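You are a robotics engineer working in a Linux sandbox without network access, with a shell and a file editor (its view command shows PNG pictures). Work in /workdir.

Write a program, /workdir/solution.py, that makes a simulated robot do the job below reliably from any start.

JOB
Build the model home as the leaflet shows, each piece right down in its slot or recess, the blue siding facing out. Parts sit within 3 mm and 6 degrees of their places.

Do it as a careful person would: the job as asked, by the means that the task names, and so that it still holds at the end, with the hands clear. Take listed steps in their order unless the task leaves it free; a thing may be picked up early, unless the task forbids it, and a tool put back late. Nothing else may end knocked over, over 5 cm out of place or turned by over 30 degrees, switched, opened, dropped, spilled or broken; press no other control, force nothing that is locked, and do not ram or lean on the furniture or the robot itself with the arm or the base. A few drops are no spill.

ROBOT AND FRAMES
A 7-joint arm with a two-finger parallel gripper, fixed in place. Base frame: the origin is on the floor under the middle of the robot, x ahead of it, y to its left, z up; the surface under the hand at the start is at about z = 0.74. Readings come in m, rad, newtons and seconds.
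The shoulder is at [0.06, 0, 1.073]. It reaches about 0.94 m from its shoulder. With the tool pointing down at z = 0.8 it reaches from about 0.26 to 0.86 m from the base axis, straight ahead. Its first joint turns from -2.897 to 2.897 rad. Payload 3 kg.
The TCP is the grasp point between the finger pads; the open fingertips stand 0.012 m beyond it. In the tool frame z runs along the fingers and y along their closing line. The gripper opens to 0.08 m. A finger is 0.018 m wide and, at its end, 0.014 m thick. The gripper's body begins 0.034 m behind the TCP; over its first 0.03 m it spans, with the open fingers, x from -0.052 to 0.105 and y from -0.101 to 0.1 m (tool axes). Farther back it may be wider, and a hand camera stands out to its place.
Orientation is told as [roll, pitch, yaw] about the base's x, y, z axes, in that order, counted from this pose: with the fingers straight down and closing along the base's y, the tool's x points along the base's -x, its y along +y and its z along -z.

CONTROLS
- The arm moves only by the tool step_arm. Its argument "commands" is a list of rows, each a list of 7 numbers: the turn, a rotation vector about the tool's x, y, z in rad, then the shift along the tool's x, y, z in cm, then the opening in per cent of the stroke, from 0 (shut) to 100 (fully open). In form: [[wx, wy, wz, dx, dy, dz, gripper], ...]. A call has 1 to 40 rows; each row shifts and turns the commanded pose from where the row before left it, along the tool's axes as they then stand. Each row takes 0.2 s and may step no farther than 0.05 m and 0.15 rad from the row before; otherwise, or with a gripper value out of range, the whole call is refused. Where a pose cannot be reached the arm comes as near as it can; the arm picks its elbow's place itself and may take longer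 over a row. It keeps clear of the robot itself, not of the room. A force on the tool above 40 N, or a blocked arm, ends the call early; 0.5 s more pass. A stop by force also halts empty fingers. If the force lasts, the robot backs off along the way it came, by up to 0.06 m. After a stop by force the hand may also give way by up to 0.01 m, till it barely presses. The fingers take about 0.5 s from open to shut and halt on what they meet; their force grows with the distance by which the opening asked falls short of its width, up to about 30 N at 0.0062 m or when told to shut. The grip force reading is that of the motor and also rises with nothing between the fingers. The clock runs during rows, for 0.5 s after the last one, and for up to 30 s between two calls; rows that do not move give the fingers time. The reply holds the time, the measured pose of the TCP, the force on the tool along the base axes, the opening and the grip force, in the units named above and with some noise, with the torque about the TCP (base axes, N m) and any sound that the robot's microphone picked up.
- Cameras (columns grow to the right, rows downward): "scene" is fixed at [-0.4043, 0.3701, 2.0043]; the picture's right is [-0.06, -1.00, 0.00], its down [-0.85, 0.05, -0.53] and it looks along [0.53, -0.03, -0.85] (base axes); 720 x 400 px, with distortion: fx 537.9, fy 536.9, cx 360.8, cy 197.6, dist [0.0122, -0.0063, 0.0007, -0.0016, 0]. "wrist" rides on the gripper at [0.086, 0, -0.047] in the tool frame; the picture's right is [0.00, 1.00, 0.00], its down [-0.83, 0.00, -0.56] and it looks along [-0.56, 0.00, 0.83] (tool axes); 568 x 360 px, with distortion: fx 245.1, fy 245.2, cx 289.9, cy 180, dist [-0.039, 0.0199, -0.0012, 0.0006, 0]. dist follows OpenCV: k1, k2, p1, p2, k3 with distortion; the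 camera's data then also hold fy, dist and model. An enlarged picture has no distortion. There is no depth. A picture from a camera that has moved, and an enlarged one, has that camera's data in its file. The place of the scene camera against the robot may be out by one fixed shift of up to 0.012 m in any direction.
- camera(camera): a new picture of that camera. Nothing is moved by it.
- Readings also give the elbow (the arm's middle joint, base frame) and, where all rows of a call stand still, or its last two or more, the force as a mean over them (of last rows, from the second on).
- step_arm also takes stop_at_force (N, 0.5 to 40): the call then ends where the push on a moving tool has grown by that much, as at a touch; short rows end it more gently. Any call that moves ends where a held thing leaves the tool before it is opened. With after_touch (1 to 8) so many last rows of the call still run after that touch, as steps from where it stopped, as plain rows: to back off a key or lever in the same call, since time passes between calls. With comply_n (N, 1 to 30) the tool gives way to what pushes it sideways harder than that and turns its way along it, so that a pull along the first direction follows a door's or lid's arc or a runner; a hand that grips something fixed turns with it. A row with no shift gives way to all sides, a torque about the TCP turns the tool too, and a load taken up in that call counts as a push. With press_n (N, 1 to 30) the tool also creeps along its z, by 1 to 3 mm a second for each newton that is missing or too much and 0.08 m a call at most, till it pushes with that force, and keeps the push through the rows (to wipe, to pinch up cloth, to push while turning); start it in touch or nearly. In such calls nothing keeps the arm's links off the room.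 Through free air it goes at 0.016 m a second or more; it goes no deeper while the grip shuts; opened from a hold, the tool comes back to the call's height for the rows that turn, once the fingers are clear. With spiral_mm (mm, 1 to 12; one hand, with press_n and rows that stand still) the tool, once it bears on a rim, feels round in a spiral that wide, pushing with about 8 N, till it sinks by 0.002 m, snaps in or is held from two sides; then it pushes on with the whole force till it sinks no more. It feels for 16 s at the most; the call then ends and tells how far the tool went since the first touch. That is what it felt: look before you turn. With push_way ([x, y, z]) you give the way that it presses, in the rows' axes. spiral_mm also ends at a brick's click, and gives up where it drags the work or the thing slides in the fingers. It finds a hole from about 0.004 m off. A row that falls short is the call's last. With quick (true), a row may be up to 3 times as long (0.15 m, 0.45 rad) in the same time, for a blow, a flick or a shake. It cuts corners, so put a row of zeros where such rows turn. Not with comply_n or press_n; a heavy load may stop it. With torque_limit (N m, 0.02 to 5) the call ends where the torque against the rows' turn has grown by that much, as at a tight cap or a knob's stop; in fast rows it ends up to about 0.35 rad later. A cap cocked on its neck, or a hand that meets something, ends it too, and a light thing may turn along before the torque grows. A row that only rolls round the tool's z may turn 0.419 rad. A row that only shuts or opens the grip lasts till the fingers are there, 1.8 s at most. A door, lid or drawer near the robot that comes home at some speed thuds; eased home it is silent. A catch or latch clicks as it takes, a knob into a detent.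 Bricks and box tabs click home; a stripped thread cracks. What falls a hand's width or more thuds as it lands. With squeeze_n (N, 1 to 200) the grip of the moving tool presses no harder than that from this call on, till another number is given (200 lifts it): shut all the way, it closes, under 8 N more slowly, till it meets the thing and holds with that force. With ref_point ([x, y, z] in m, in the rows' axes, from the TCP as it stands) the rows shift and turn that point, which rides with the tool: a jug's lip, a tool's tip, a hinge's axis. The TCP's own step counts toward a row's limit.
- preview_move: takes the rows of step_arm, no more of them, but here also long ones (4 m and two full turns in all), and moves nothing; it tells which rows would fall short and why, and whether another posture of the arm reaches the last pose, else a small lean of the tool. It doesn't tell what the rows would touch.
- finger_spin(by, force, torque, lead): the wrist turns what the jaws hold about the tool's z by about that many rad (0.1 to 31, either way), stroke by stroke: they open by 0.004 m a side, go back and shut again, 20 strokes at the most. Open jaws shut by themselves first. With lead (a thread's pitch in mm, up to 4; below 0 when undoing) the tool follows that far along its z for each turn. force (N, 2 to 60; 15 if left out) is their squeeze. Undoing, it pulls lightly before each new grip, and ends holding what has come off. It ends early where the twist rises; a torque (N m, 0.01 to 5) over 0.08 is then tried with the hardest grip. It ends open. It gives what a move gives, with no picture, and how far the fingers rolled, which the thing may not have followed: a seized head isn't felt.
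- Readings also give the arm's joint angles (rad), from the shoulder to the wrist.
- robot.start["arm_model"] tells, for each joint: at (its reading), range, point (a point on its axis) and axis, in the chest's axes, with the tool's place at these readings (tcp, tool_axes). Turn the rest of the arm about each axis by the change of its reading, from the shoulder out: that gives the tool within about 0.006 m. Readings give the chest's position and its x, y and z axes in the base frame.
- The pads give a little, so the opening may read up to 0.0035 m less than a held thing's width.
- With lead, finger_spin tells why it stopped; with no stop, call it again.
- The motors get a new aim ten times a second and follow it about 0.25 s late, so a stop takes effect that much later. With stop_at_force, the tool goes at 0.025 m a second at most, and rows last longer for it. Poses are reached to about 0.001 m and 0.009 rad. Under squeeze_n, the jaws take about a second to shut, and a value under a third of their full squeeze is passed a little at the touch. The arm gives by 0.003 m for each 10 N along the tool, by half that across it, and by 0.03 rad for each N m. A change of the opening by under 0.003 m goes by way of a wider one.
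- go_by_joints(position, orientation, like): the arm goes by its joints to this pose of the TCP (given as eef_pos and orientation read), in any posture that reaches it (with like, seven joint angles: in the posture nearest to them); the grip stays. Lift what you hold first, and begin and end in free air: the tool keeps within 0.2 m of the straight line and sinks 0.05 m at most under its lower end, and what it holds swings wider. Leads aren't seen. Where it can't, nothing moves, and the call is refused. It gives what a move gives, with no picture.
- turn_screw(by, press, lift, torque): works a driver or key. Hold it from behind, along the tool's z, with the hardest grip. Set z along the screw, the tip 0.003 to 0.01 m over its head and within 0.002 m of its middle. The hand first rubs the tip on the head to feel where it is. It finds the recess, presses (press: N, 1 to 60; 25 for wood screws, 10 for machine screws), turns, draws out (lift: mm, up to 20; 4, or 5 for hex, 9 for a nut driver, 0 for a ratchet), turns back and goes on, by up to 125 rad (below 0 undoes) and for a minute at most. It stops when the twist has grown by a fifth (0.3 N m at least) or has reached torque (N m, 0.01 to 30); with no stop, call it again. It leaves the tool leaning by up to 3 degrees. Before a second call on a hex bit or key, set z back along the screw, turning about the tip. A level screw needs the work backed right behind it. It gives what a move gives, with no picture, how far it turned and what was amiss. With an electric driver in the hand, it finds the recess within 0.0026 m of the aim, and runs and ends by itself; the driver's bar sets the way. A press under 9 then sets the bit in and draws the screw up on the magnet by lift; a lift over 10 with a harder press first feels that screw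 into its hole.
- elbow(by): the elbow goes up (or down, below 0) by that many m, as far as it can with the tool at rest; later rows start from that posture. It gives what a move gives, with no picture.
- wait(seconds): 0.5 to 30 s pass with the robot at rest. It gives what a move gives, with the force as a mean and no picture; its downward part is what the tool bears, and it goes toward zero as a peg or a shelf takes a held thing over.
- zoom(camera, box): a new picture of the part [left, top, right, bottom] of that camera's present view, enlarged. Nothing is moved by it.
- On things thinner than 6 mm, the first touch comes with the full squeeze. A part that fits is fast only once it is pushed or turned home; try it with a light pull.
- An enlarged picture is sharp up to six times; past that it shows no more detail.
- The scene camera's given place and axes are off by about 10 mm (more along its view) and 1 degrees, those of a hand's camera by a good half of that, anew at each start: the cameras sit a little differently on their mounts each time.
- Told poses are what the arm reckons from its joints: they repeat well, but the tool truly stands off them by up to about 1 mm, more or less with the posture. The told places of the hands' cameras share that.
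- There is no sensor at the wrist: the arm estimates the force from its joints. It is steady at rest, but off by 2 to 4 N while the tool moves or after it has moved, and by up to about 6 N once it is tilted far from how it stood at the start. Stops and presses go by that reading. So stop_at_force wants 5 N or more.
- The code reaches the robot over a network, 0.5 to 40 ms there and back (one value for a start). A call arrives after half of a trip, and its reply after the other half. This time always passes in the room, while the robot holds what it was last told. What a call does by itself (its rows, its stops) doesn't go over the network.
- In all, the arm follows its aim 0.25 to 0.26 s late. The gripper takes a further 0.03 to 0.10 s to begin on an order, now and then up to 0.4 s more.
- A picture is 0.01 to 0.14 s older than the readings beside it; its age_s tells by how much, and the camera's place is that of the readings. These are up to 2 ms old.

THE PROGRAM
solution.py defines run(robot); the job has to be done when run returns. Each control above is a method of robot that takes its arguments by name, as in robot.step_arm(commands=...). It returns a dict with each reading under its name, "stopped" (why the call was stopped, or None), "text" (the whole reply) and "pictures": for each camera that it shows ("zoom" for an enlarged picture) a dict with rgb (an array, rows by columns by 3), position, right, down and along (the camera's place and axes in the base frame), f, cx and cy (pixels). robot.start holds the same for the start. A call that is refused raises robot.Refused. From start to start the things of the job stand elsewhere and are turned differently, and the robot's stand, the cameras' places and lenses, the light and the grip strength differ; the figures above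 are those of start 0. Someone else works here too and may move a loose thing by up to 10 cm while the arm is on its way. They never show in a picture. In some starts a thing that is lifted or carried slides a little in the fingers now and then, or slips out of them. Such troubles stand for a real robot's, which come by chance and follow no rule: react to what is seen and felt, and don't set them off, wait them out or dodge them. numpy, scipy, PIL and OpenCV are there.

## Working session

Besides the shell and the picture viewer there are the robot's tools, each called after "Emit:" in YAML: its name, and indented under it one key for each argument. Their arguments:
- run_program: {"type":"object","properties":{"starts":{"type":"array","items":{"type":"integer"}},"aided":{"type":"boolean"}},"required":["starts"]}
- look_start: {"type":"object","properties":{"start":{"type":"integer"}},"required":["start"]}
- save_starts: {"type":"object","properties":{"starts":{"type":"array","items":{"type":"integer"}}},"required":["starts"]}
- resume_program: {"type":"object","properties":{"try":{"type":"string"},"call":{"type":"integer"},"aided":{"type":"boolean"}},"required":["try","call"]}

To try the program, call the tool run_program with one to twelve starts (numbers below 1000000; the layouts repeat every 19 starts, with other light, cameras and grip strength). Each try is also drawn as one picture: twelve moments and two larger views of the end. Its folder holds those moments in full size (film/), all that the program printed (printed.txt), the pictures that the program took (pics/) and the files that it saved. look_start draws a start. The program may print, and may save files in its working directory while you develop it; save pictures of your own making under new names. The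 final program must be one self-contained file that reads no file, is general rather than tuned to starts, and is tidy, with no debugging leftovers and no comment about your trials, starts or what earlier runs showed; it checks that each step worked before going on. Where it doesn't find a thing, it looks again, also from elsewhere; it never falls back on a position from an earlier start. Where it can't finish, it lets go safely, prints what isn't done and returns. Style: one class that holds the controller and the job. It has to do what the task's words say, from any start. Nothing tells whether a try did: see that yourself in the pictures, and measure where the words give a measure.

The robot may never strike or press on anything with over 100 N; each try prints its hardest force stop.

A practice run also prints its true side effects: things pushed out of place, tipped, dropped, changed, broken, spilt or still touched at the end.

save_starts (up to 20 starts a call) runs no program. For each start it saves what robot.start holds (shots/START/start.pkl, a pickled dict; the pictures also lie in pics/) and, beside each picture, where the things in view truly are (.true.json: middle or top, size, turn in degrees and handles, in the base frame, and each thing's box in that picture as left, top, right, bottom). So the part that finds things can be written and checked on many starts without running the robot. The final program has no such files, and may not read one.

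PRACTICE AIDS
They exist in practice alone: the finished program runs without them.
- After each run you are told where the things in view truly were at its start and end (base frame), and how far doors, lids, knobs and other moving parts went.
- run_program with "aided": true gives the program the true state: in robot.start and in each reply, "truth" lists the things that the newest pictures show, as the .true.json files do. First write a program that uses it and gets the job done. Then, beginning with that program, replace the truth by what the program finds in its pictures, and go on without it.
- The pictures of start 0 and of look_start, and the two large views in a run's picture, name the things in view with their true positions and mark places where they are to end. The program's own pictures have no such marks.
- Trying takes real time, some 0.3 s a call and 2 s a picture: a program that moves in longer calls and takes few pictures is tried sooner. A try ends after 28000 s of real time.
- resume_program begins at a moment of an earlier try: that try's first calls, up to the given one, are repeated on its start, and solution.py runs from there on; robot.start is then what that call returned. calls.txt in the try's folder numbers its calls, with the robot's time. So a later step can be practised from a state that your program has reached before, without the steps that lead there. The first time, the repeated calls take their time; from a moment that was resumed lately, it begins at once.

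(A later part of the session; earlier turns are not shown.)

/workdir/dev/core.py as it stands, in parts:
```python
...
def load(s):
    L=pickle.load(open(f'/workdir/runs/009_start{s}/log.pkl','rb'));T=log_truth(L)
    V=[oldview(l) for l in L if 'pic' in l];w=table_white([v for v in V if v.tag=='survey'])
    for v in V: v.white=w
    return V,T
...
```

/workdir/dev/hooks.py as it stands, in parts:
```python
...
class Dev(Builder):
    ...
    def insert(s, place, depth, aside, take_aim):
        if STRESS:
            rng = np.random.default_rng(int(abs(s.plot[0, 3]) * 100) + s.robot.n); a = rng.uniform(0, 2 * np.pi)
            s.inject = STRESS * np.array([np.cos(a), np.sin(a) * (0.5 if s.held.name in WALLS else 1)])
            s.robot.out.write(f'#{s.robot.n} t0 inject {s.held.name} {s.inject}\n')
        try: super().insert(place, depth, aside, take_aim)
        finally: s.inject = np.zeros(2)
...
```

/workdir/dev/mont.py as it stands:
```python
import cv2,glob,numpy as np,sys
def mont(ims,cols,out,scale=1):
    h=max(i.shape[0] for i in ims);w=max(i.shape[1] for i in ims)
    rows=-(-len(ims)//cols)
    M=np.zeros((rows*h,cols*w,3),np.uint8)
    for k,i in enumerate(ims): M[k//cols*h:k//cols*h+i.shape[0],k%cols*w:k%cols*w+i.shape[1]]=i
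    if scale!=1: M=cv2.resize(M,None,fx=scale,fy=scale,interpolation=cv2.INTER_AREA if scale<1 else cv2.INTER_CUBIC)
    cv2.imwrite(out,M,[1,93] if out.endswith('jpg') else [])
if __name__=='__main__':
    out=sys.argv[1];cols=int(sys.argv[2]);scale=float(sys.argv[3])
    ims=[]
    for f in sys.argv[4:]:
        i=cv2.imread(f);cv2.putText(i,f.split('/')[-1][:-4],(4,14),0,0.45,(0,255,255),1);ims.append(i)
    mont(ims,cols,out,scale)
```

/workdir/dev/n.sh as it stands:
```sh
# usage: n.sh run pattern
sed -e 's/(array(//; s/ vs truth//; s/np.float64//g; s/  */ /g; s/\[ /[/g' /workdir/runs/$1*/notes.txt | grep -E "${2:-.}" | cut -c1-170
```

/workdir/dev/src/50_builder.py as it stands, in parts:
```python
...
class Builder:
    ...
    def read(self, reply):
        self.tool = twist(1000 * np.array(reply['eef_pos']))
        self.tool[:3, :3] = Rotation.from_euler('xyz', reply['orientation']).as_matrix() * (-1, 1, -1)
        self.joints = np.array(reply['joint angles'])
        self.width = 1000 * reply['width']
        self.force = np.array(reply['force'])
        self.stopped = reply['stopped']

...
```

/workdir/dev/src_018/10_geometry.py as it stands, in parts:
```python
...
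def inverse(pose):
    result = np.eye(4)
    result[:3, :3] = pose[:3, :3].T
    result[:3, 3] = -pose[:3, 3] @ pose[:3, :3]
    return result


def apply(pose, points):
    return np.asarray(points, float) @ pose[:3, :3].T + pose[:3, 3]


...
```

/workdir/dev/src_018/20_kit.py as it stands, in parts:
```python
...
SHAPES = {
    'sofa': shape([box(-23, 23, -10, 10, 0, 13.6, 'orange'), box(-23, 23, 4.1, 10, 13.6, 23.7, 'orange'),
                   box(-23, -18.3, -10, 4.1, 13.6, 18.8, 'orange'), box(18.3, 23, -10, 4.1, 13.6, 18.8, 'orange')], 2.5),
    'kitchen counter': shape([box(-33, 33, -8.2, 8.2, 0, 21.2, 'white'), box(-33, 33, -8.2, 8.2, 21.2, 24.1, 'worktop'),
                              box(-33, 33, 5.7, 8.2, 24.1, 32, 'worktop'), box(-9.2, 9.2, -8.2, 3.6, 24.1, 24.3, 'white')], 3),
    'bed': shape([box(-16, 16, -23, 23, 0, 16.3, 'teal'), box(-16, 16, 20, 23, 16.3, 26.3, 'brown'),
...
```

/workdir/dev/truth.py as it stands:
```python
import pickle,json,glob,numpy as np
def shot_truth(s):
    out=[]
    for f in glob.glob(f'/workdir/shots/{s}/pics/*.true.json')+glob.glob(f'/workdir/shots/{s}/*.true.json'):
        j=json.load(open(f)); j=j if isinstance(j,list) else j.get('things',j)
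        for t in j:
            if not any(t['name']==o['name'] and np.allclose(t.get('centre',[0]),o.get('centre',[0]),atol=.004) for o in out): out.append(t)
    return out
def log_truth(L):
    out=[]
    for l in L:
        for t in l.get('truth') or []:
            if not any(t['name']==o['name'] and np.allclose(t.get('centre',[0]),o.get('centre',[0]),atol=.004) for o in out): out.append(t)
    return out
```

View /workdir/dev/a.jpg

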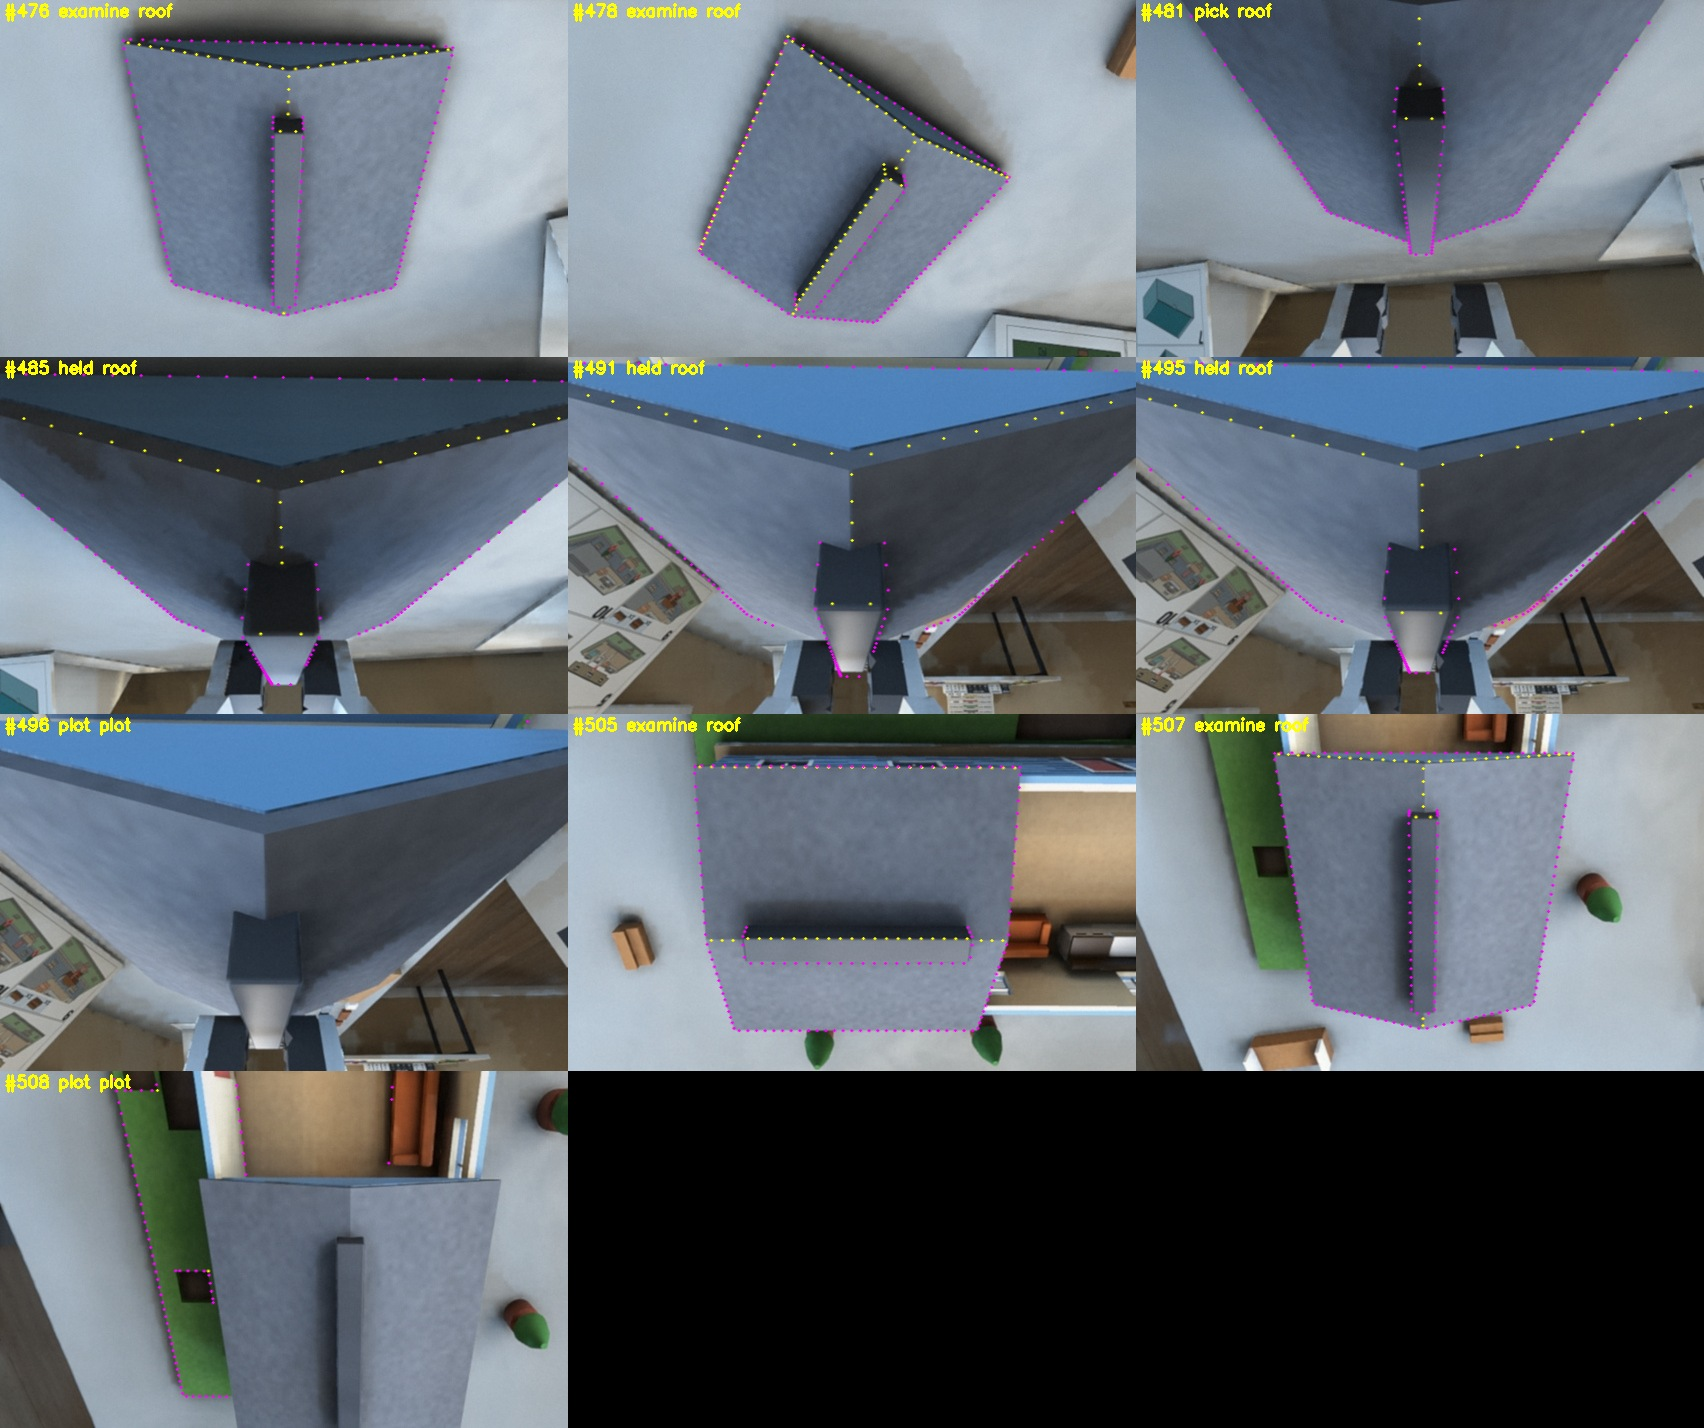

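```bash
cd /workdir; grep -H -E "(inspect|spiral|slid|down) roof" runs/01[5-9]*/notes.txt | sed 's/runs.//; s/.notes.txt//; s/  */ /g' | grep -v "019_start129:#[5-8][3-9]\|019_start129:#[6-8]" | awk -F: '{if($1!=p) printf "\n%s", $1; p=$1; sub(/^#[0-9]+ t[0-9]+ /,"",$2); sub(/ off.*/, (index($2,"inspect")? substr($2,index($2," off"),22):""), $2); printf " | %s", $2}' | sed 's/ roof//g' | cut -c1-200
```

```text
015_start57 | down 0.1 True | down -0.0 False | inspect 0.91 height 1.1 miss 1.0 vs truth [0.5 1.2 0.6] yaw 179.7 tilt 0 off [ 0.1 -0.3 1. ] [
015_start58 | down -0.1 True | down -0.1 False | inspect 0.87 height 0.2 miss 1.2 vs truth [ 0.4 0.5 -0.8] yaw 179.8 tilt 0 off [-0.8 0.5 -0.3] [
015_start62 | down 0.7 True | down 0.7 True | inspect 0.94 height 0.7 miss 0.6 vs truth [0.4 0.2 0.6] yaw 179.4 tilt 0 off [-0.3 -0.1 0.5] [
015_start64 | down -0.1 True | down -0.1 False | inspect 0.95 height 0.3 miss 0.9 vs truth [-0.8 0. -0. ] yaw -0.1 tilt 0 off [ 0.8 0.3 -0. ] [
015_start65 | down -0.8 True | down -0.8 False | inspect 0.88 height 0.4 miss 0.7 vs truth [0.2 0.9 0.2] yaw -0.2 tilt 0 off [ 0.2 -0.5 -0.1] 
015_start72 | down 0.2 True | down 0.2 False | inspect 0.92 height 0.1 miss 1.2 vs truth [0.3 0.1 0.2] yaw 0.2 tilt 0 off [-1.1 -0.4 -0. ] 
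015_start74 | down 0.3 True | down 0.1 False | down -0.1 True | down -0.1 False
015_start75 | down 0.4 True | down 0.4 True | inspect 0.86 height -0.2 miss 0.9 vs truth [-0.2 -0.8 -1.1] yaw 0.2 tilt 0 off [ 0.4 0.3 -0.6] [
015_start85 | down 1.0 True | down 0.8 False | inspect 0.90 height 1.4 miss 1.3 vs truth [-1.2 0.5 0.1] yaw 0.2 tilt 0 off [-0.7 -0.1 1.2] [
015_start86 | down -0.0 True | down 0.1 False | inspect 0.92 height 0.7 miss 0.6 vs truth [-0.5 0.6 1.2] yaw 179.6 tilt 0 off [-0.2 -0.2 0.6] [
015_start87 | down 5.9 True | down 5.9 True | down 6.3 True | down 5.3 True | down 5.4 True | down 5.9 True | down 6.1 True | down 6.4 True | down 5.5 True | down 5.4 True | down 6.4 True | down 5.7 T
015_start88 | down 1.1 True | down 1.1 True | inspect 0.86 height -0.0 miss 0.2 vs truth [ 0. -0.4 -0.7] yaw 0.6 tilt 0 off [-0.2 0.1 -0.1] [
016_start101 | down 0.1 True | down 0.1 False | inspect 0.91 miss 2.0 vs truth [0.2 0.5 0.3] yaw 179.6 tilt 0 off [-0.7 1.8 0.8] [ 
016_start102 | down 0.0 True | down -0.0 False | inspect 0.98 miss 2.2 vs truth [-1. -1.1 -0.2] yaw -0.3 tilt 0 off [-0.4 -2.1 0.3] [
016_start103 | down 0.2 True | down 0.2 True | inspect 0.91 miss 1.8 vs truth [ 0.7 0.2 -0.5] yaw 0.0 tilt 0 off [ 1.2 -1.4 0. ] [
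016_start95 | down 0.4 True | down 0.4 True | inspect 0.93 miss 1.7 vs truth [-0.2 -0. -0.3] yaw 179.7 tilt 0 off [-0.1 -1.8 0.2] [
016_start97 | down 0.2 True | down 0.1 False | inspect 0.95 miss 1.4 vs truth [-0.1 -0.4 0.3] yaw 179.7 tilt 0 off [-1.3 -0.5 -0.2] 
016_start98 | down 6.7 True | spiral 0.2 [ 0.6 -0.6 0.8] | down 0.2 True | inspect 0.66 miss 4.8 vs truth [ 1.3 -1.8 0.5] yaw 0.0 tilt 0 off [ 5.4 -2. -0. ] [ | inspect 0.55 miss 4.9 vs truth [ 2.1 -1
016_start99 | down 0.2 True | down 0.1 True | inspect 0.97 miss 2.1 vs truth [ 0.4 -0.8 -0.4] yaw 179.9 tilt 0 off [-1.5 -1.5 0.1] [
017_start102 | down 1.2 True | down 1.0 True | inspect lift 0.5 shift 1.1 tilt 0.0 off [0.9 0.7 0.4] [-0
017_start104 | down 0.1 True | down 0.1 False | inspect lift 0.7 shift 0.5 tilt 0.1 off [-0.1 0.5 0.6] [ 
017_start105 | down 0.2 True | down 0.1 True | inspect lift 0.3 shift 1.6 tilt 0.1 off [-0.8 1.4 0.2] [-
017_start106 | down -0.0 True | down -0.0 True | inspect lift 0.0 shift 0.6 tilt 0.1 off [-0.6 -0.2 -0.1] 
017_start62 | down 0.3 True | down 0.3 True | inspect lift 0.5 shift 0.2 tilt 0.0 off [-0.1 -0.1 0.4] [
017_start64 | down 0.3 True | down 0.3 False | inspect lift 0.8 shift 0.7 tilt 0.2 off [0.5 0.5 0.6] [ 0
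017_start74 | down 0.1 True | down 0.1 True | inspect lift 0.5 shift 0.3 tilt 0.1 off [ 0.3 -0.2 0.3] [
017_start86 | down 0.1 True | down 0.1 True | inspect lift 0.6 shift 0.4 tilt 0.2 off [-0.2 0.3 0.4] [-
018_start110 | down 0.0 True | down 0.0 False | inspect lift -0.1 shift 0.7 tilt 0.0 off [-0.6 0.2 -0.1] [
018_start111 | down 0.3 True | down 0.1 True | inspect lift 0.3 shift 0.8 tilt 0.1 off [ 0.4 -0.7 0.2] [
019_start116 | down 0.5 True | down 0.5 True | inspect lift -0.2 shift 1.2 tilt 0.1 off [-1.2 -0.1 -0.3] 
019_start117 | down -0.0 True | down -0.1 True | inspect lift 0.5 shift 0.8 tilt 0.1 off [-0.4 0.7 0.4] [ 
019_start118 | down 0.2 True | down 0.2 True | inspect lift 0.4 shift 2.1 tilt 0.1 off [ 0.4 -2.1 0.3] [
019_start119 | down 0.2 True | down 0.2 True | inspect lift -0.1 shift 0.7 tilt 0.1 off [ 0.7 0.1 -0.2] [
019_start120 | down 0.5 True | down 0.4 False | inspect lift 0.6 shift 0.3 tilt 0.1 off [-0.3 0. 0.4] [-1
019_start122 | down -0.2 True | down -0.2 True | inspect lift 0.1 shift 0.9 tilt 0.2 off [ 0.8 -0.2 -0.1] 
019_start123 | down 0.2 True | down 0.2 False | inspect lift 0.2 shift 0.8 tilt 0.3 off [-0. 0.8 -0.1] [5
019_start124 | down 0.2 True | down 0.2 True | inspect lift 0.4 shift 0.9 tilt 0.1 off [0.9 0.3 0.2] [-2
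019_start126 | down 0.0 True | down 0.0 True | inspect lift 0.1 shift 1.9 tilt 0.1 off [-0.4 -1.9 -0. ] 
019_start129 | slid 3.7 | down 4.4 True | spiral 1.7 [-2. 0.5 5.9] | down 1.1 True | inspect lift 0.9 shift 5.8 tilt 0.3 off [-4.1 4.1 0.5] [ 
019_start131 | down 0.2 True | down 0.2 True | inspect lift 0.8 shift 1.2 tilt 0.2 off [-0.6 1. 0.6] [-2
```

View /workdir/runs/019_start129/film.png

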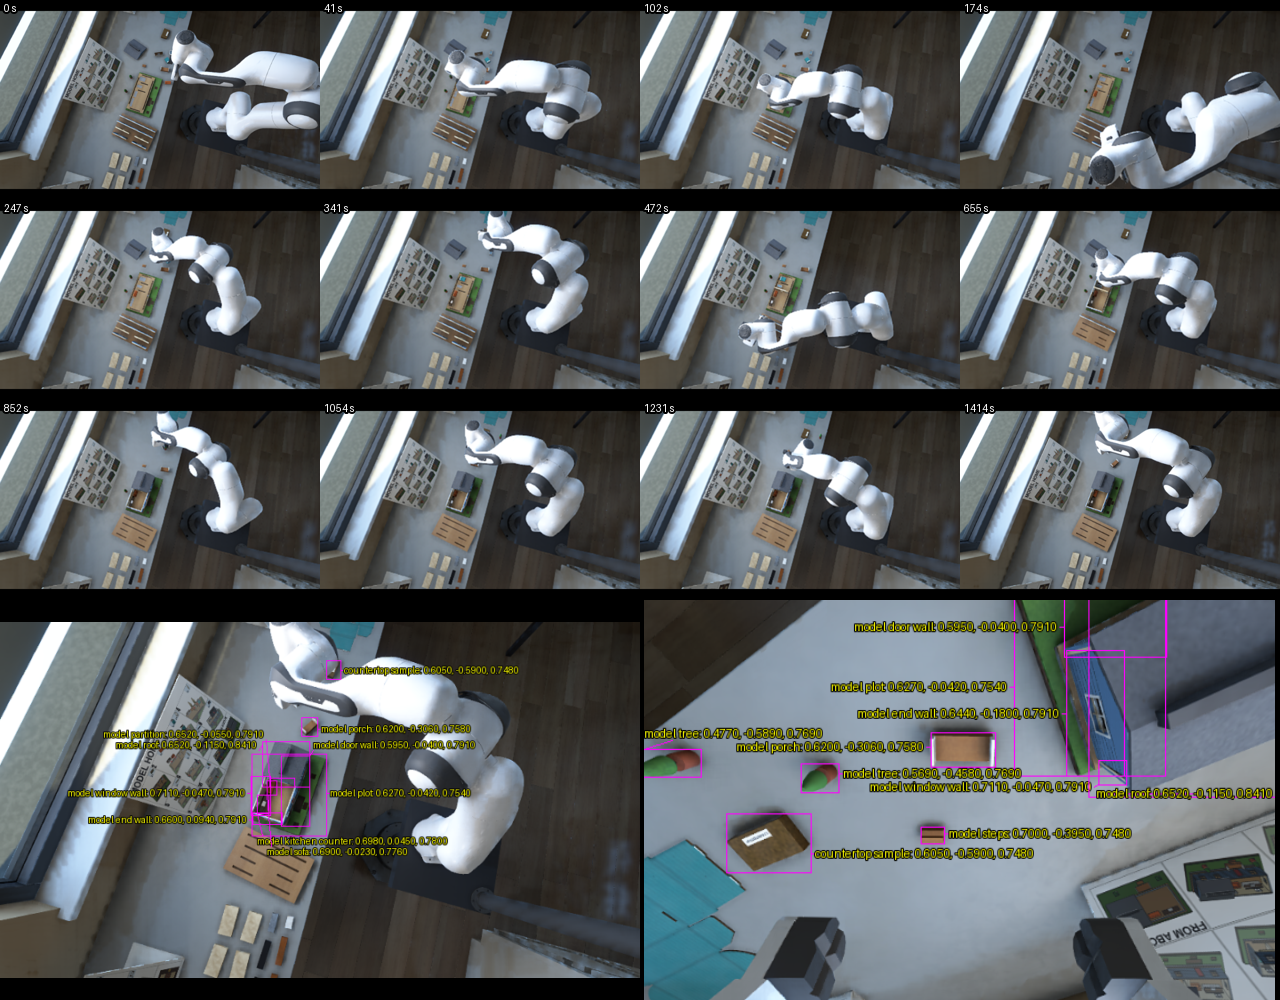

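```bash
cd /workdir; ls pics start0/pics runs/00[2-8]*/pics 2>/dev/null | head -80; ls dev/*.png dev/*.jpg; cat shots/0/pics/*true.json | python3 -c "import sys; s=sys.stdin.read(); i=s.find('roof'); print(s[i-100:i+700])"
```

```text
pics:

runs/002_start1/pics:
000_scene.json
000_scene.png
000_wrist.json
000_wrist.png

runs/003_start12/pics:
000_scene.json
000_scene.png
000_wrist.json
000_wrist.png
001_zoom.json
001_zoom.png
002_zoom.json
002_zoom.png
003_zoom.json
003_zoom.png
004_zoom.json
004_zoom.png
005_zoom.json
005_zoom.png
006_zoom.json
006_zoom.png
007_zoom.json
007_zoom.png

runs/004_start8/pics:
000_scene.json
000_scene.png
000_wrist.json
000_wrist.png
006_zoom.json
006_zoom.png
008_zoom.json
008_zoom.png
012_zoom.json
012_zoom.png
015_wrist.json
015_wrist.png
016_zoom.json
016_zoom.png

runs/005_start12/pics:
000_scene.json
000_scene.png
000_wrist.json
000_wrist.png
002_wrist.json
002_wrist.png
003_zoom.json
003_zoom.png
004_zoom.json
004_zoom.png
005_zoom.json
005_zoom.png
006_zoom.json
006_zoom.png
007_zoom.json
007_zoom.png
008_zoom.json
008_zoom.png
009_zoom.json
009_zoom.png
010_zoom.json
010_zoom.png
011_zoom.json
011_zoom.png
012_zoom.json
012_zoom.png
013_zoom.json
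013_zoom.png
014_zoom.json
014_zoom.png
017_zoom.json
017_zoom.png
018_zoom.json
018_zoom.png
019_zoom.json
dev/a.jpg
dev/a.png
dev/b.jpg
dev/c.jpg
dev/m0.jpg
dev/m1.jpg
dev/m2.jpg
dev/m3.jpg
dev/s19.jpg
dev/s28.jpg
 "yaw": 95.0, "tilt": 0, "foot_top_z": [0.74, 0.798], "box": [420, 157, 428, 171]}, {"name": "model roof", "centre": [0.771, 0.251, 0.763], "size": [0.138, 0.136, 0.045], "yaw": -97.0, "tilt": 0, "foot_top_z": [0.74, 0.785], "box": [349, 75, 394, 109]}]}{"time_s": 0.0, "things": [{"name": "model plot", "centre": [0.399, 0.366, 0.754], "size": [0.32, 0.194, 0.028], "yaw": 143.0, "tilt": 0, "foot_top_z": [0.74, 0.768], "box": [446, -8, 588, 182]}, {"name": "model door wall", "centre": [0.2, 0.527, 0.78], "size": [0.28, 0.006, 0.066], "yaw": 44.0, "tilt": 0, "foot_top_z": [0.746, 0.813]}, {"name": "model window wall", "centre": [0.171, 0.557, 0.78], "size": [0.28, 0.006, 0.066], "yaw": 44.0, "tilt": 0, "foot_top_z": [0.746, 0.813]}, {"name": "model end wall", "centre": [0.059, 0.566, 0.78], "
```

View /workdir/start0/pics/000_scene.png

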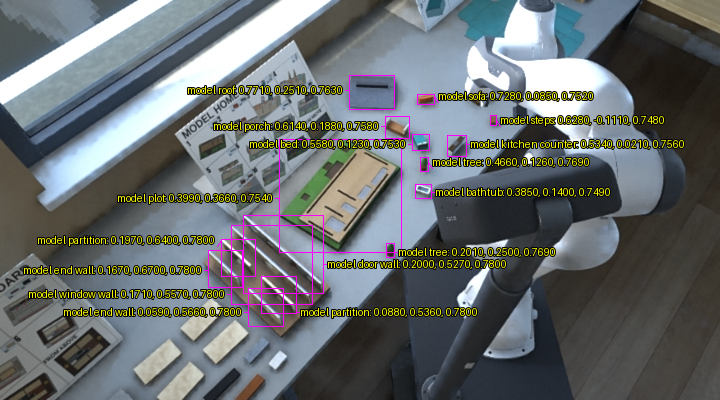

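```bash
cd /workdir; python3 - <<'E'
import cv2,glob,sys
sys.path.insert(0,'dev')
from mont import mont
fs=sorted(glob.glob('runs/003_start12/pics/*zoom.png'))+sorted(glob.glob('runs/005_start12/pics/*zoom.png'))[:13]
ims=[]
for f in fs:
    im=cv2.resize(cv2.imread(f),(568,360));cv2.putText(im,f[5:8]+f[-13:-4],(4,26),0,1,(0,255,255),2);ims.append(im)
mont(ims,5,'dev/a.jpg',.55)
E
```

```text
(no output)
```

View /workdir/dev/a.jpg

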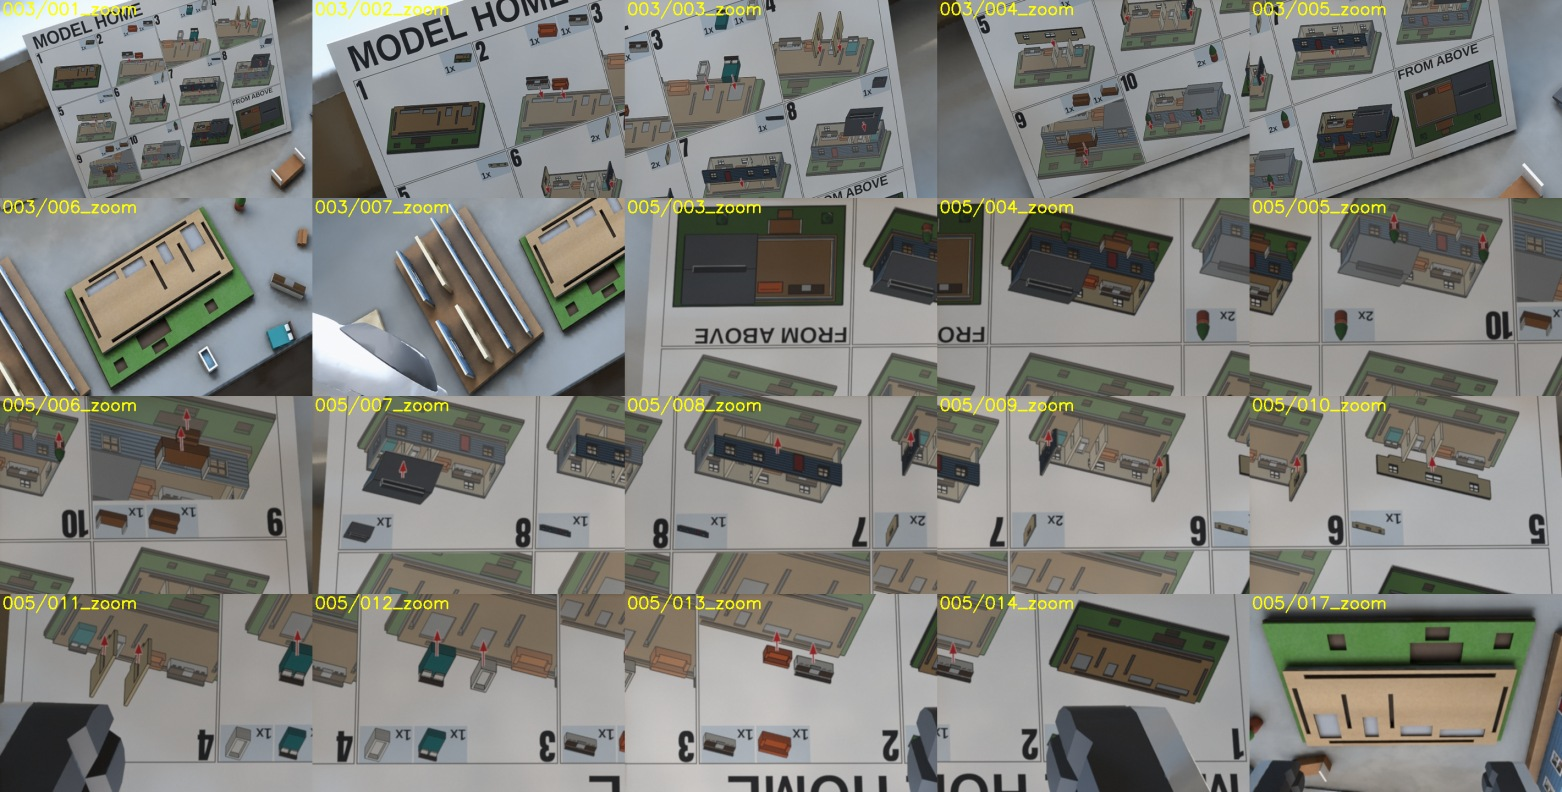

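```bash
cd /workdir; python3 - <<'E'
import cv2,numpy as np
im=cv2.imread('runs/005_start12/pics/003_zoom.png');print(im.shape)
big=cv2.resize(np.uint8(np.clip((im/255.)**.6*1.5,0,1)*255)[:240,60:440],None,fx=4,fy=4,interpolation=cv2.INTER_CUBIC);cv2.imwrite('dev/a.jpg',big)
E
```

```text
(357, 568, 3)
```

View /workdir/dev/a.jpg

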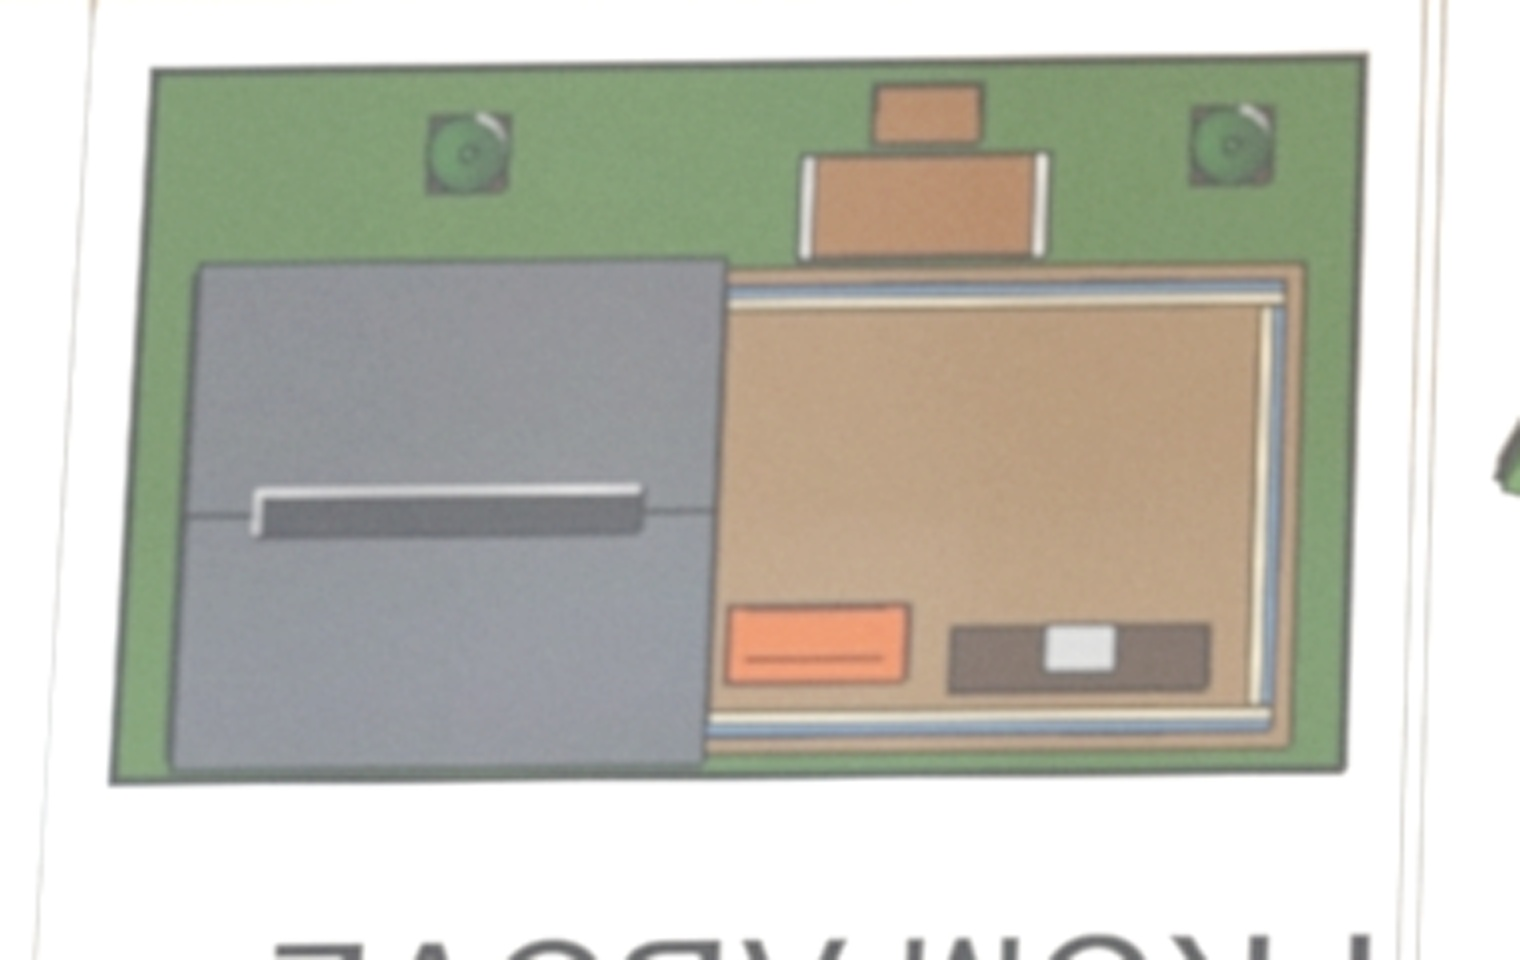

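```bash
cd /workdir; python3 - <<'E'
import cv2,numpy as np
np.set_printoptions(precision=1,suppress=True)
H=cv2.getPerspectiveTransform(np.float32([(152,69),(1366,55),(1343,769),(112,783)]),np.float32([(160,-97),(-160,-97),(-160,97),(160,97)]))
f=lambda p:cv2.perspectiveTransform(np.float32([p]),H)[0]
print('roof',f([(200,264),(726,258),(704,765),(171,771)]),f([(200,264),(726,258),(704,765),(171,771)]).mean(0))
print('trees',f([(468,154),(1232,145)]));print('floor',f([(1305,263),(1290,745)]));print('sofa',f([(728,606),(909,603),(906,681),(725,684)]).mean(0))
E
```

```text
roof [[144.5 -43.3]
 [  6.4 -43.3]
 [  6.2  94. ]
 [144.8  94. ]] [75.5 25.3]
trees [[  75.5  -72.6]
 [-125.5  -72.7]]
floor [[-145.7  -40.1]
 [-146.    90.4]]
sofa [-21.8  61.7]
```

```bash
cd /workdir; export OMP_NUM_THREADS=1; cat > /tmp/t.py <<'E'
exec(open('/workdir/dev/core.py').read())
for d in sorted(glob.glob('/workdir/runs/01[789]*')):
    L=pickle.load(open(d+'/log.pkl','rb'));log=L['log']
    for i,e in enumerate(log):
        if e['kind']=='inspect' and e['name']=='roof':
            p=log[i-1]
            T=[x['truth'] for x in log[i-2:i] if x['truth']][-1]
            t={x['name']:1000*np.array(x['centre']) for x in T}
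            if 'model plot' not in t: continue
            R=e['plot'][:3,:3];tr=((t['model roof']-t['model plot'])@R)[:2]-(75,25)
            off=(inverse(e['plot'])@e['pose'])[:2,3]-(75,25)
            ent=[x for x in log[:i] if x['kind']=='entry'][-1]
            sighted=[x for x in log[:i-2] if x['kind']=='plot' and x['held']=='roof']
            pe=((ent['plot'][:3,3]-t['model plot'])@R)[:2]
            held=[x for x in log[:i] if x['kind']=='held'][-1];th={x['name']:1000*np.array(x['centre']) for x in held['truth']}['model roof']
            he=((apply(held['tool']@ent['grip'],SHAPES['roof'].middle)-th)@R)[:2]
            print(d[-12:],'seen',off,'true',tr,'plot err',pe,'held err',he,'aim',(inverse(ent['plot'])@ent['pose'])[:2,3]-(75,25),len(sighted),p['kind'],p['info'][:9]);break
E
python3 /tmp/t.py
```

```text
017_start102 seen [0.9  0.68] true [1.07 0.51] plot err [ 0.6  -0.66] held err [ 0.67 -0.45] aim [0.04 0.08] 2 plot 0.85 0.81
017_start104 seen [-0.09  0.45] true [-0.28  1.15] plot err [-0.17  0.38] held err [-0.66 -0.82] aim [ 0.37 -0.08] 2 plot 0.51 0.85
017_start105 seen [-0.76  1.39] true [-0.98  1.79] plot err [-0.58  0.07] held err [-0.59 -0.88] aim [-0.32  0.39] 2 plot 0.78 0.70
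017_start106 seen [-0.58 -0.17] true [-0.13  0.69] plot err [0.25 1.16] held err [-0.08  1.03] aim [-0.33 -0.16] 2 plot 0.79 0.68
/017_start62 seen [-0.07 -0.14] true [-1.08 -0.31] plot err [-0.91  0.53] held err [-0.03  0.21] aim [0.39 0.28] 2 plot 0.85 0.75
/017_start64 seen [0.52 0.45] true [1.12 0.34] plot err [ 0.34 -1.11] held err [-0.62 -1.16] aim [0.02 0.68] 2 plot 0.91 0.80
/017_start74 seen [ 0.27 -0.18] true [0.16 0.33] plot err [0.94 0.57] held err [0.41 0.02] aim [-0.03  0.56] 2 plot 0.77 0.58
/017_start86 seen [-0.25  0.3 ] true [0.39 0.71] plot err [0.16 0.34] held err [ 0.55 -0.17] aim [-0.14 -0.21] 2 plot 0.87 0.78
018_start110 seen [-0.63  0.24] true [-0.12 -0.3 ] plot err [ 1.   -0.96] held err [ 0.26 -0.32] aim [-0.74 -0.2 ] 2 plot 0.87 0.81
018_start111 seen [ 0.39 -0.72] true [0.58 0.32] plot err [0.39 1.41] held err [-1.09  0.66] aim [-0.02 -0.11] 2 plot 0.75 0.67
019_start116 seen [-1.22 -0.06] true [-1.19  1.11] plot err [ 0.96 -0.88] held err [ 2.38 -1.14] aim [0.05 0.64] 2 plot 0.89 0.81
019_start117 seen [-0.38  0.73] true [-0.25  1.19] plot err [ 0.28 -0.18] held err [1.07 0.47] aim [0.55 0.26] 2 plot 0.92 0.84
019_start118 seen [ 0.37 -2.08] true [ 0.36 -2.16] plot err [ 0.95 -1.49] held err [ 0.66 -1.04] aim [ 0.5  -0.01] 2 plot 0.48 0.74
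019_start119 seen [0.71 0.11] true [0.29 0.86] plot err [0.72 0.49] held err [-0.6   0.65] aim [-0.4  0.2] 2 plot 0.70 0.63
019_start120 seen [-0.27  0.03] true [-0.04  0.42] plot err [-0.59 -0.58] held err [-0.59 -1.19] aim [ 0.16 -0.07] 0 plot 0.69 0.60
019_start122 seen [ 0.84 -0.24] true [1.3  0.77] plot err [-0.33  1.56] held err [-1.08  0.73] aim [ 0.22 -0.47] 2 plot 0.86 0.50
019_start123 seen [-0.04  0.76] true [0.64 1.21] plot err [0.25 0.76] held err [-0.58  0.13] aim [-0.17  0.31] 2 plot 0.66 0.71
019_start124 seen [0.89 0.27] true [0.5  0.36] plot err [-0.55 -0.05] held err [ 0.14 -0.51] aim [-0.71  0.23] 2 plot 0.90 0.83
019_start126 seen [-0.37 -1.91] true [-0.23 -1.79] plot err [ 0.37 -0.53] held err [1.44 0.97] aim [-0.17 -0.28] 2 plot 0.74 0.66
019_start129 seen [-4.07  4.08] true [-3.7  4.5] plot err [-1.74  0.57] held err [-0.59 -2.35] aim [0.21 0.23] 1 plot 0.86 0.58
019_start131 seen [-0.64  1.  ] true [-1.08  1.56] plot err [ 0.13 -0.2 ] held err [ 0.38 -0.3 ] aim [-0.54  0.27] 2 plot 0.90 0.83
```

```bash
cd /workdir; for s in 116 120; do echo == $s; sh dev/n.sh 019_start$s . | grep -B4 -A7 ">>> [a-z ]*:" | grep -v " plot plot\|step_arm\|go_by" | cut -c1-150; done
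```

```text
== 116
#307 t471 pick end wall 0.98 merit 23.6 tilt 0.00 side 0 final True [1. -0.8 -0. ] yaw -0.2 tilt 0
#310 t475 grasp end wall 5.4 z 0.3
#311 t475 held end wall 0.99 [1.5 -0.1 1.2] yaw -0.2 tilt 0 by [-0.9 0.2 1. ] [1. -13. -2.]
#314 >>> end wall: the arm was stopped on its way (the held thing left the tool; the commanded pose is now the measured one)
#320 t490 examine end wall 1.09 1.09 1.04 0.73 -0.05 -0.05 0.00 1.04 1.71 1.71 0.00 1.71 0.00 [-0. -0.5 -0.6] yaw -0.6 tilt 0
#323 t502 pick end wall 0.99 merit 23.3 tilt 0.00 side 0 final True [-0.4 -0.8 -0. ] yaw -0.6 tilt 0
#326 t506 grasp end wall 5.4 z 0.3
#327 t506 held end wall 0.99 [-0.5 -1.3 0.6] yaw 0.2 tilt 0 by [-0.4 0.1 0.5] [0. -6. -3.]
#332 t516 held end wall 0.99 [0.9 1. 0.8] yaw -0.5 tilt 0 by [-0.7 -0. 0.9] [-0. -5. -1.]
#336 t520 held end wall 0.99 [0.9 0.1 1.5] yaw -0.6 tilt 0 by [-0.6 0. 1.2] [-1. -8. 0.]
--
#568 t887 held tree 0.93 [-0.6 -1.1 0.3] yaw -56.0 tilt 0 by [-0.8 0.3 -0.2] [2. -21. 0.]
#574 t897 held tree 0.95 [1.2 -0.7 0.7] yaw -55.0 tilt 0 by [-1.1 -0. 0.2] [1. -22. 0.]
#577 >>> tree: it slipped out of the fingers
#582 t910 examine tree 0.87 0.63 0.48 0.52 0.53 0.55 0.40 0.68 0.64 0.55 0.00 0.00 [67.9 -41.6 34.2] yaw -154.6 tilt 89
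#588 t924 examine tree 1.73 [-0.2 -0.6 -0.9] yaw 172.1 tilt 89
#592 t930 pick tree 0.91 merit -3.7 tilt 0.00 side 3 final False [-0.3 -0.2 -0.5] yaw 172.3 tilt 89
#595 t934 grasp tree 19.7 z 0.3
#596 t934 held tree 0.42 [-6.6 2.3 0.9] yaw -166.5 tilt 90 by [-0. -0. 1.5] [-0. 26. 0.]
#602 t942 held tree 0.36 [-2.3 5.9 -0.4] yaw -163.5 tilt 90 by [0.1 -0.2 -0.3] [-0. 17. -0.]
#604 t950 down tree 0.1 True off [-30. 82.9 -284.3] [1852. 950. -2117.]
== 120
#110 t165 pick bed 0.99 merit 22.8 tilt 0.00 side 0 final True [-0.1 1.4 0.1] yaw 0.5 tilt 0
#113 t170 grasp bed 31.1 z 0.3
#114 t170 held bed 0.97 [-0. 1. -0.] yaw 0.5 tilt 0 by [0.6 0.6 -0.1] [0. 10. -2.]
#117 >>> bed: the arm was stopped on its way (the held thing left the tool; the commanded pose is now the measured one)
#122 t183 examine bed 0.03 0.06 0.28 0.19 0.32 0.30 0.19 0.28 0.02 0.19 0.00 0.32 0.48 [-19.8 180.3 13.9] yaw 175.4 tilt 0
#128 t196 examine bed 1.79 0.91 [-0.4 0.5 -0.1] yaw -0.1 tilt 0
#131 t201 pick bed 0.92 merit 22.9 tilt 0.00 side 0 final True [-0.7 0.5 0.1] yaw -0.1 tilt 0
#134 t205 grasp bed 31.1 z 0.2
#135 t205 held bed 0.97 [-0.4 1.2 -0.3] yaw -0.1 tilt 0 by [0.7 0.6 -0.3] [-0. 9. 1.]
#140 t213 held bed 0.84 [-0. -1. -0.2] yaw 0.0 tilt 0 by [0.4 0. -0.2] [0. 11. 1.]
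--
#268 t400 pick window wall 0.97 merit 23.1 tilt 0.00 side 0 final True [-1.3 -0.7 -0. ] yaw -0.6 tilt 0
#271 t404 grasp window wall 5.6 z 0.0
#272 t404 held window wall 0.98 [-1.5 -0.4 0.1] yaw 0.2 tilt 0 by [0. 0.5 0.2] [-2. 6. -4.]
#274 >>> window wall: the arm was stopped on its way (stopped in row 5: the held thing left the tool; the commanded pose is now the measured one)
#279 t414 examine window wall 0.97 0.89 0.63 0.92 0.58 0.74 0.74 0.53 1.61 1.63 1.63 0.00 0.95 [-1.7 -0.3 -0.2] yaw -0.4 tilt 0
#282 t430 pick window wall 0.65 merit 21.9 tilt 0.00 side 0 final True [-2.9 1. -0. ] yaw -0.5 tilt 0
#285 t434 grasp window wall 5.9 z -0.1
#286 t434 held window wall 0.94 [-0.6 -1.3 2. ] yaw -0.6 tilt 1 by [0. 0.8 1.8] [4. 15. -3.]
#291 t446 held window wall 0.91 [-0.2 -0.2 2.3] yaw 0.4 tilt 0 by [-0. -0.1 1.7] [-1. -3. 2.]
#295 t450 held window wall 0.91 [0.8 0.6 2.4] yaw -0.0 tilt 0 by [-0. 0.1 2.2] [0. -9. 0.]
--
#623 t923 held tree 0.46 [-0.1 -0.3 0.2] yaw -177.4 tilt 6 by [-0.3 -0. -0.3] [0. -33. 0.]
#625 t925 entry tree (-3, 0) off [-3.3 -0.9 8.6] [3. 2. 3.]
#626 t927 down tree 7.6 True off [-2.8 -1.1 7.6] [3. 2. 3.]
#627 >>> tree: it does not go into its place
#633 t940 held tree 0.39 [-0.3 0.6 0.4] yaw -177.5 tilt 6 by [-0.4 0.2 -0.5] [-0. -18. -0.]
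#635 t947 down tree 1.7 True off [-20.1 176.1 -8.3] [-2. -6. 2705.]
#642 t956 examine tree 1.59 1.78 0.53 0.53 0.61 0.61 0.60 1.72 1.74 [-1.4 0.4 0.6] yaw 73.4 tilt 0
#645 t964 pick tree 0.99 merit 17.3 tilt 0.50 side 0 final True [-0.6 0.7 0.1] yaw 73.3 tilt 0
#648 t969 grasp tree 19.6 z 0.3
#649 t969 held tree 0.96 [-0.9 1. 1.2] yaw 163.3 tilt 1 by [-0.3 0.7 1.1] [5. -16. 0.]
```

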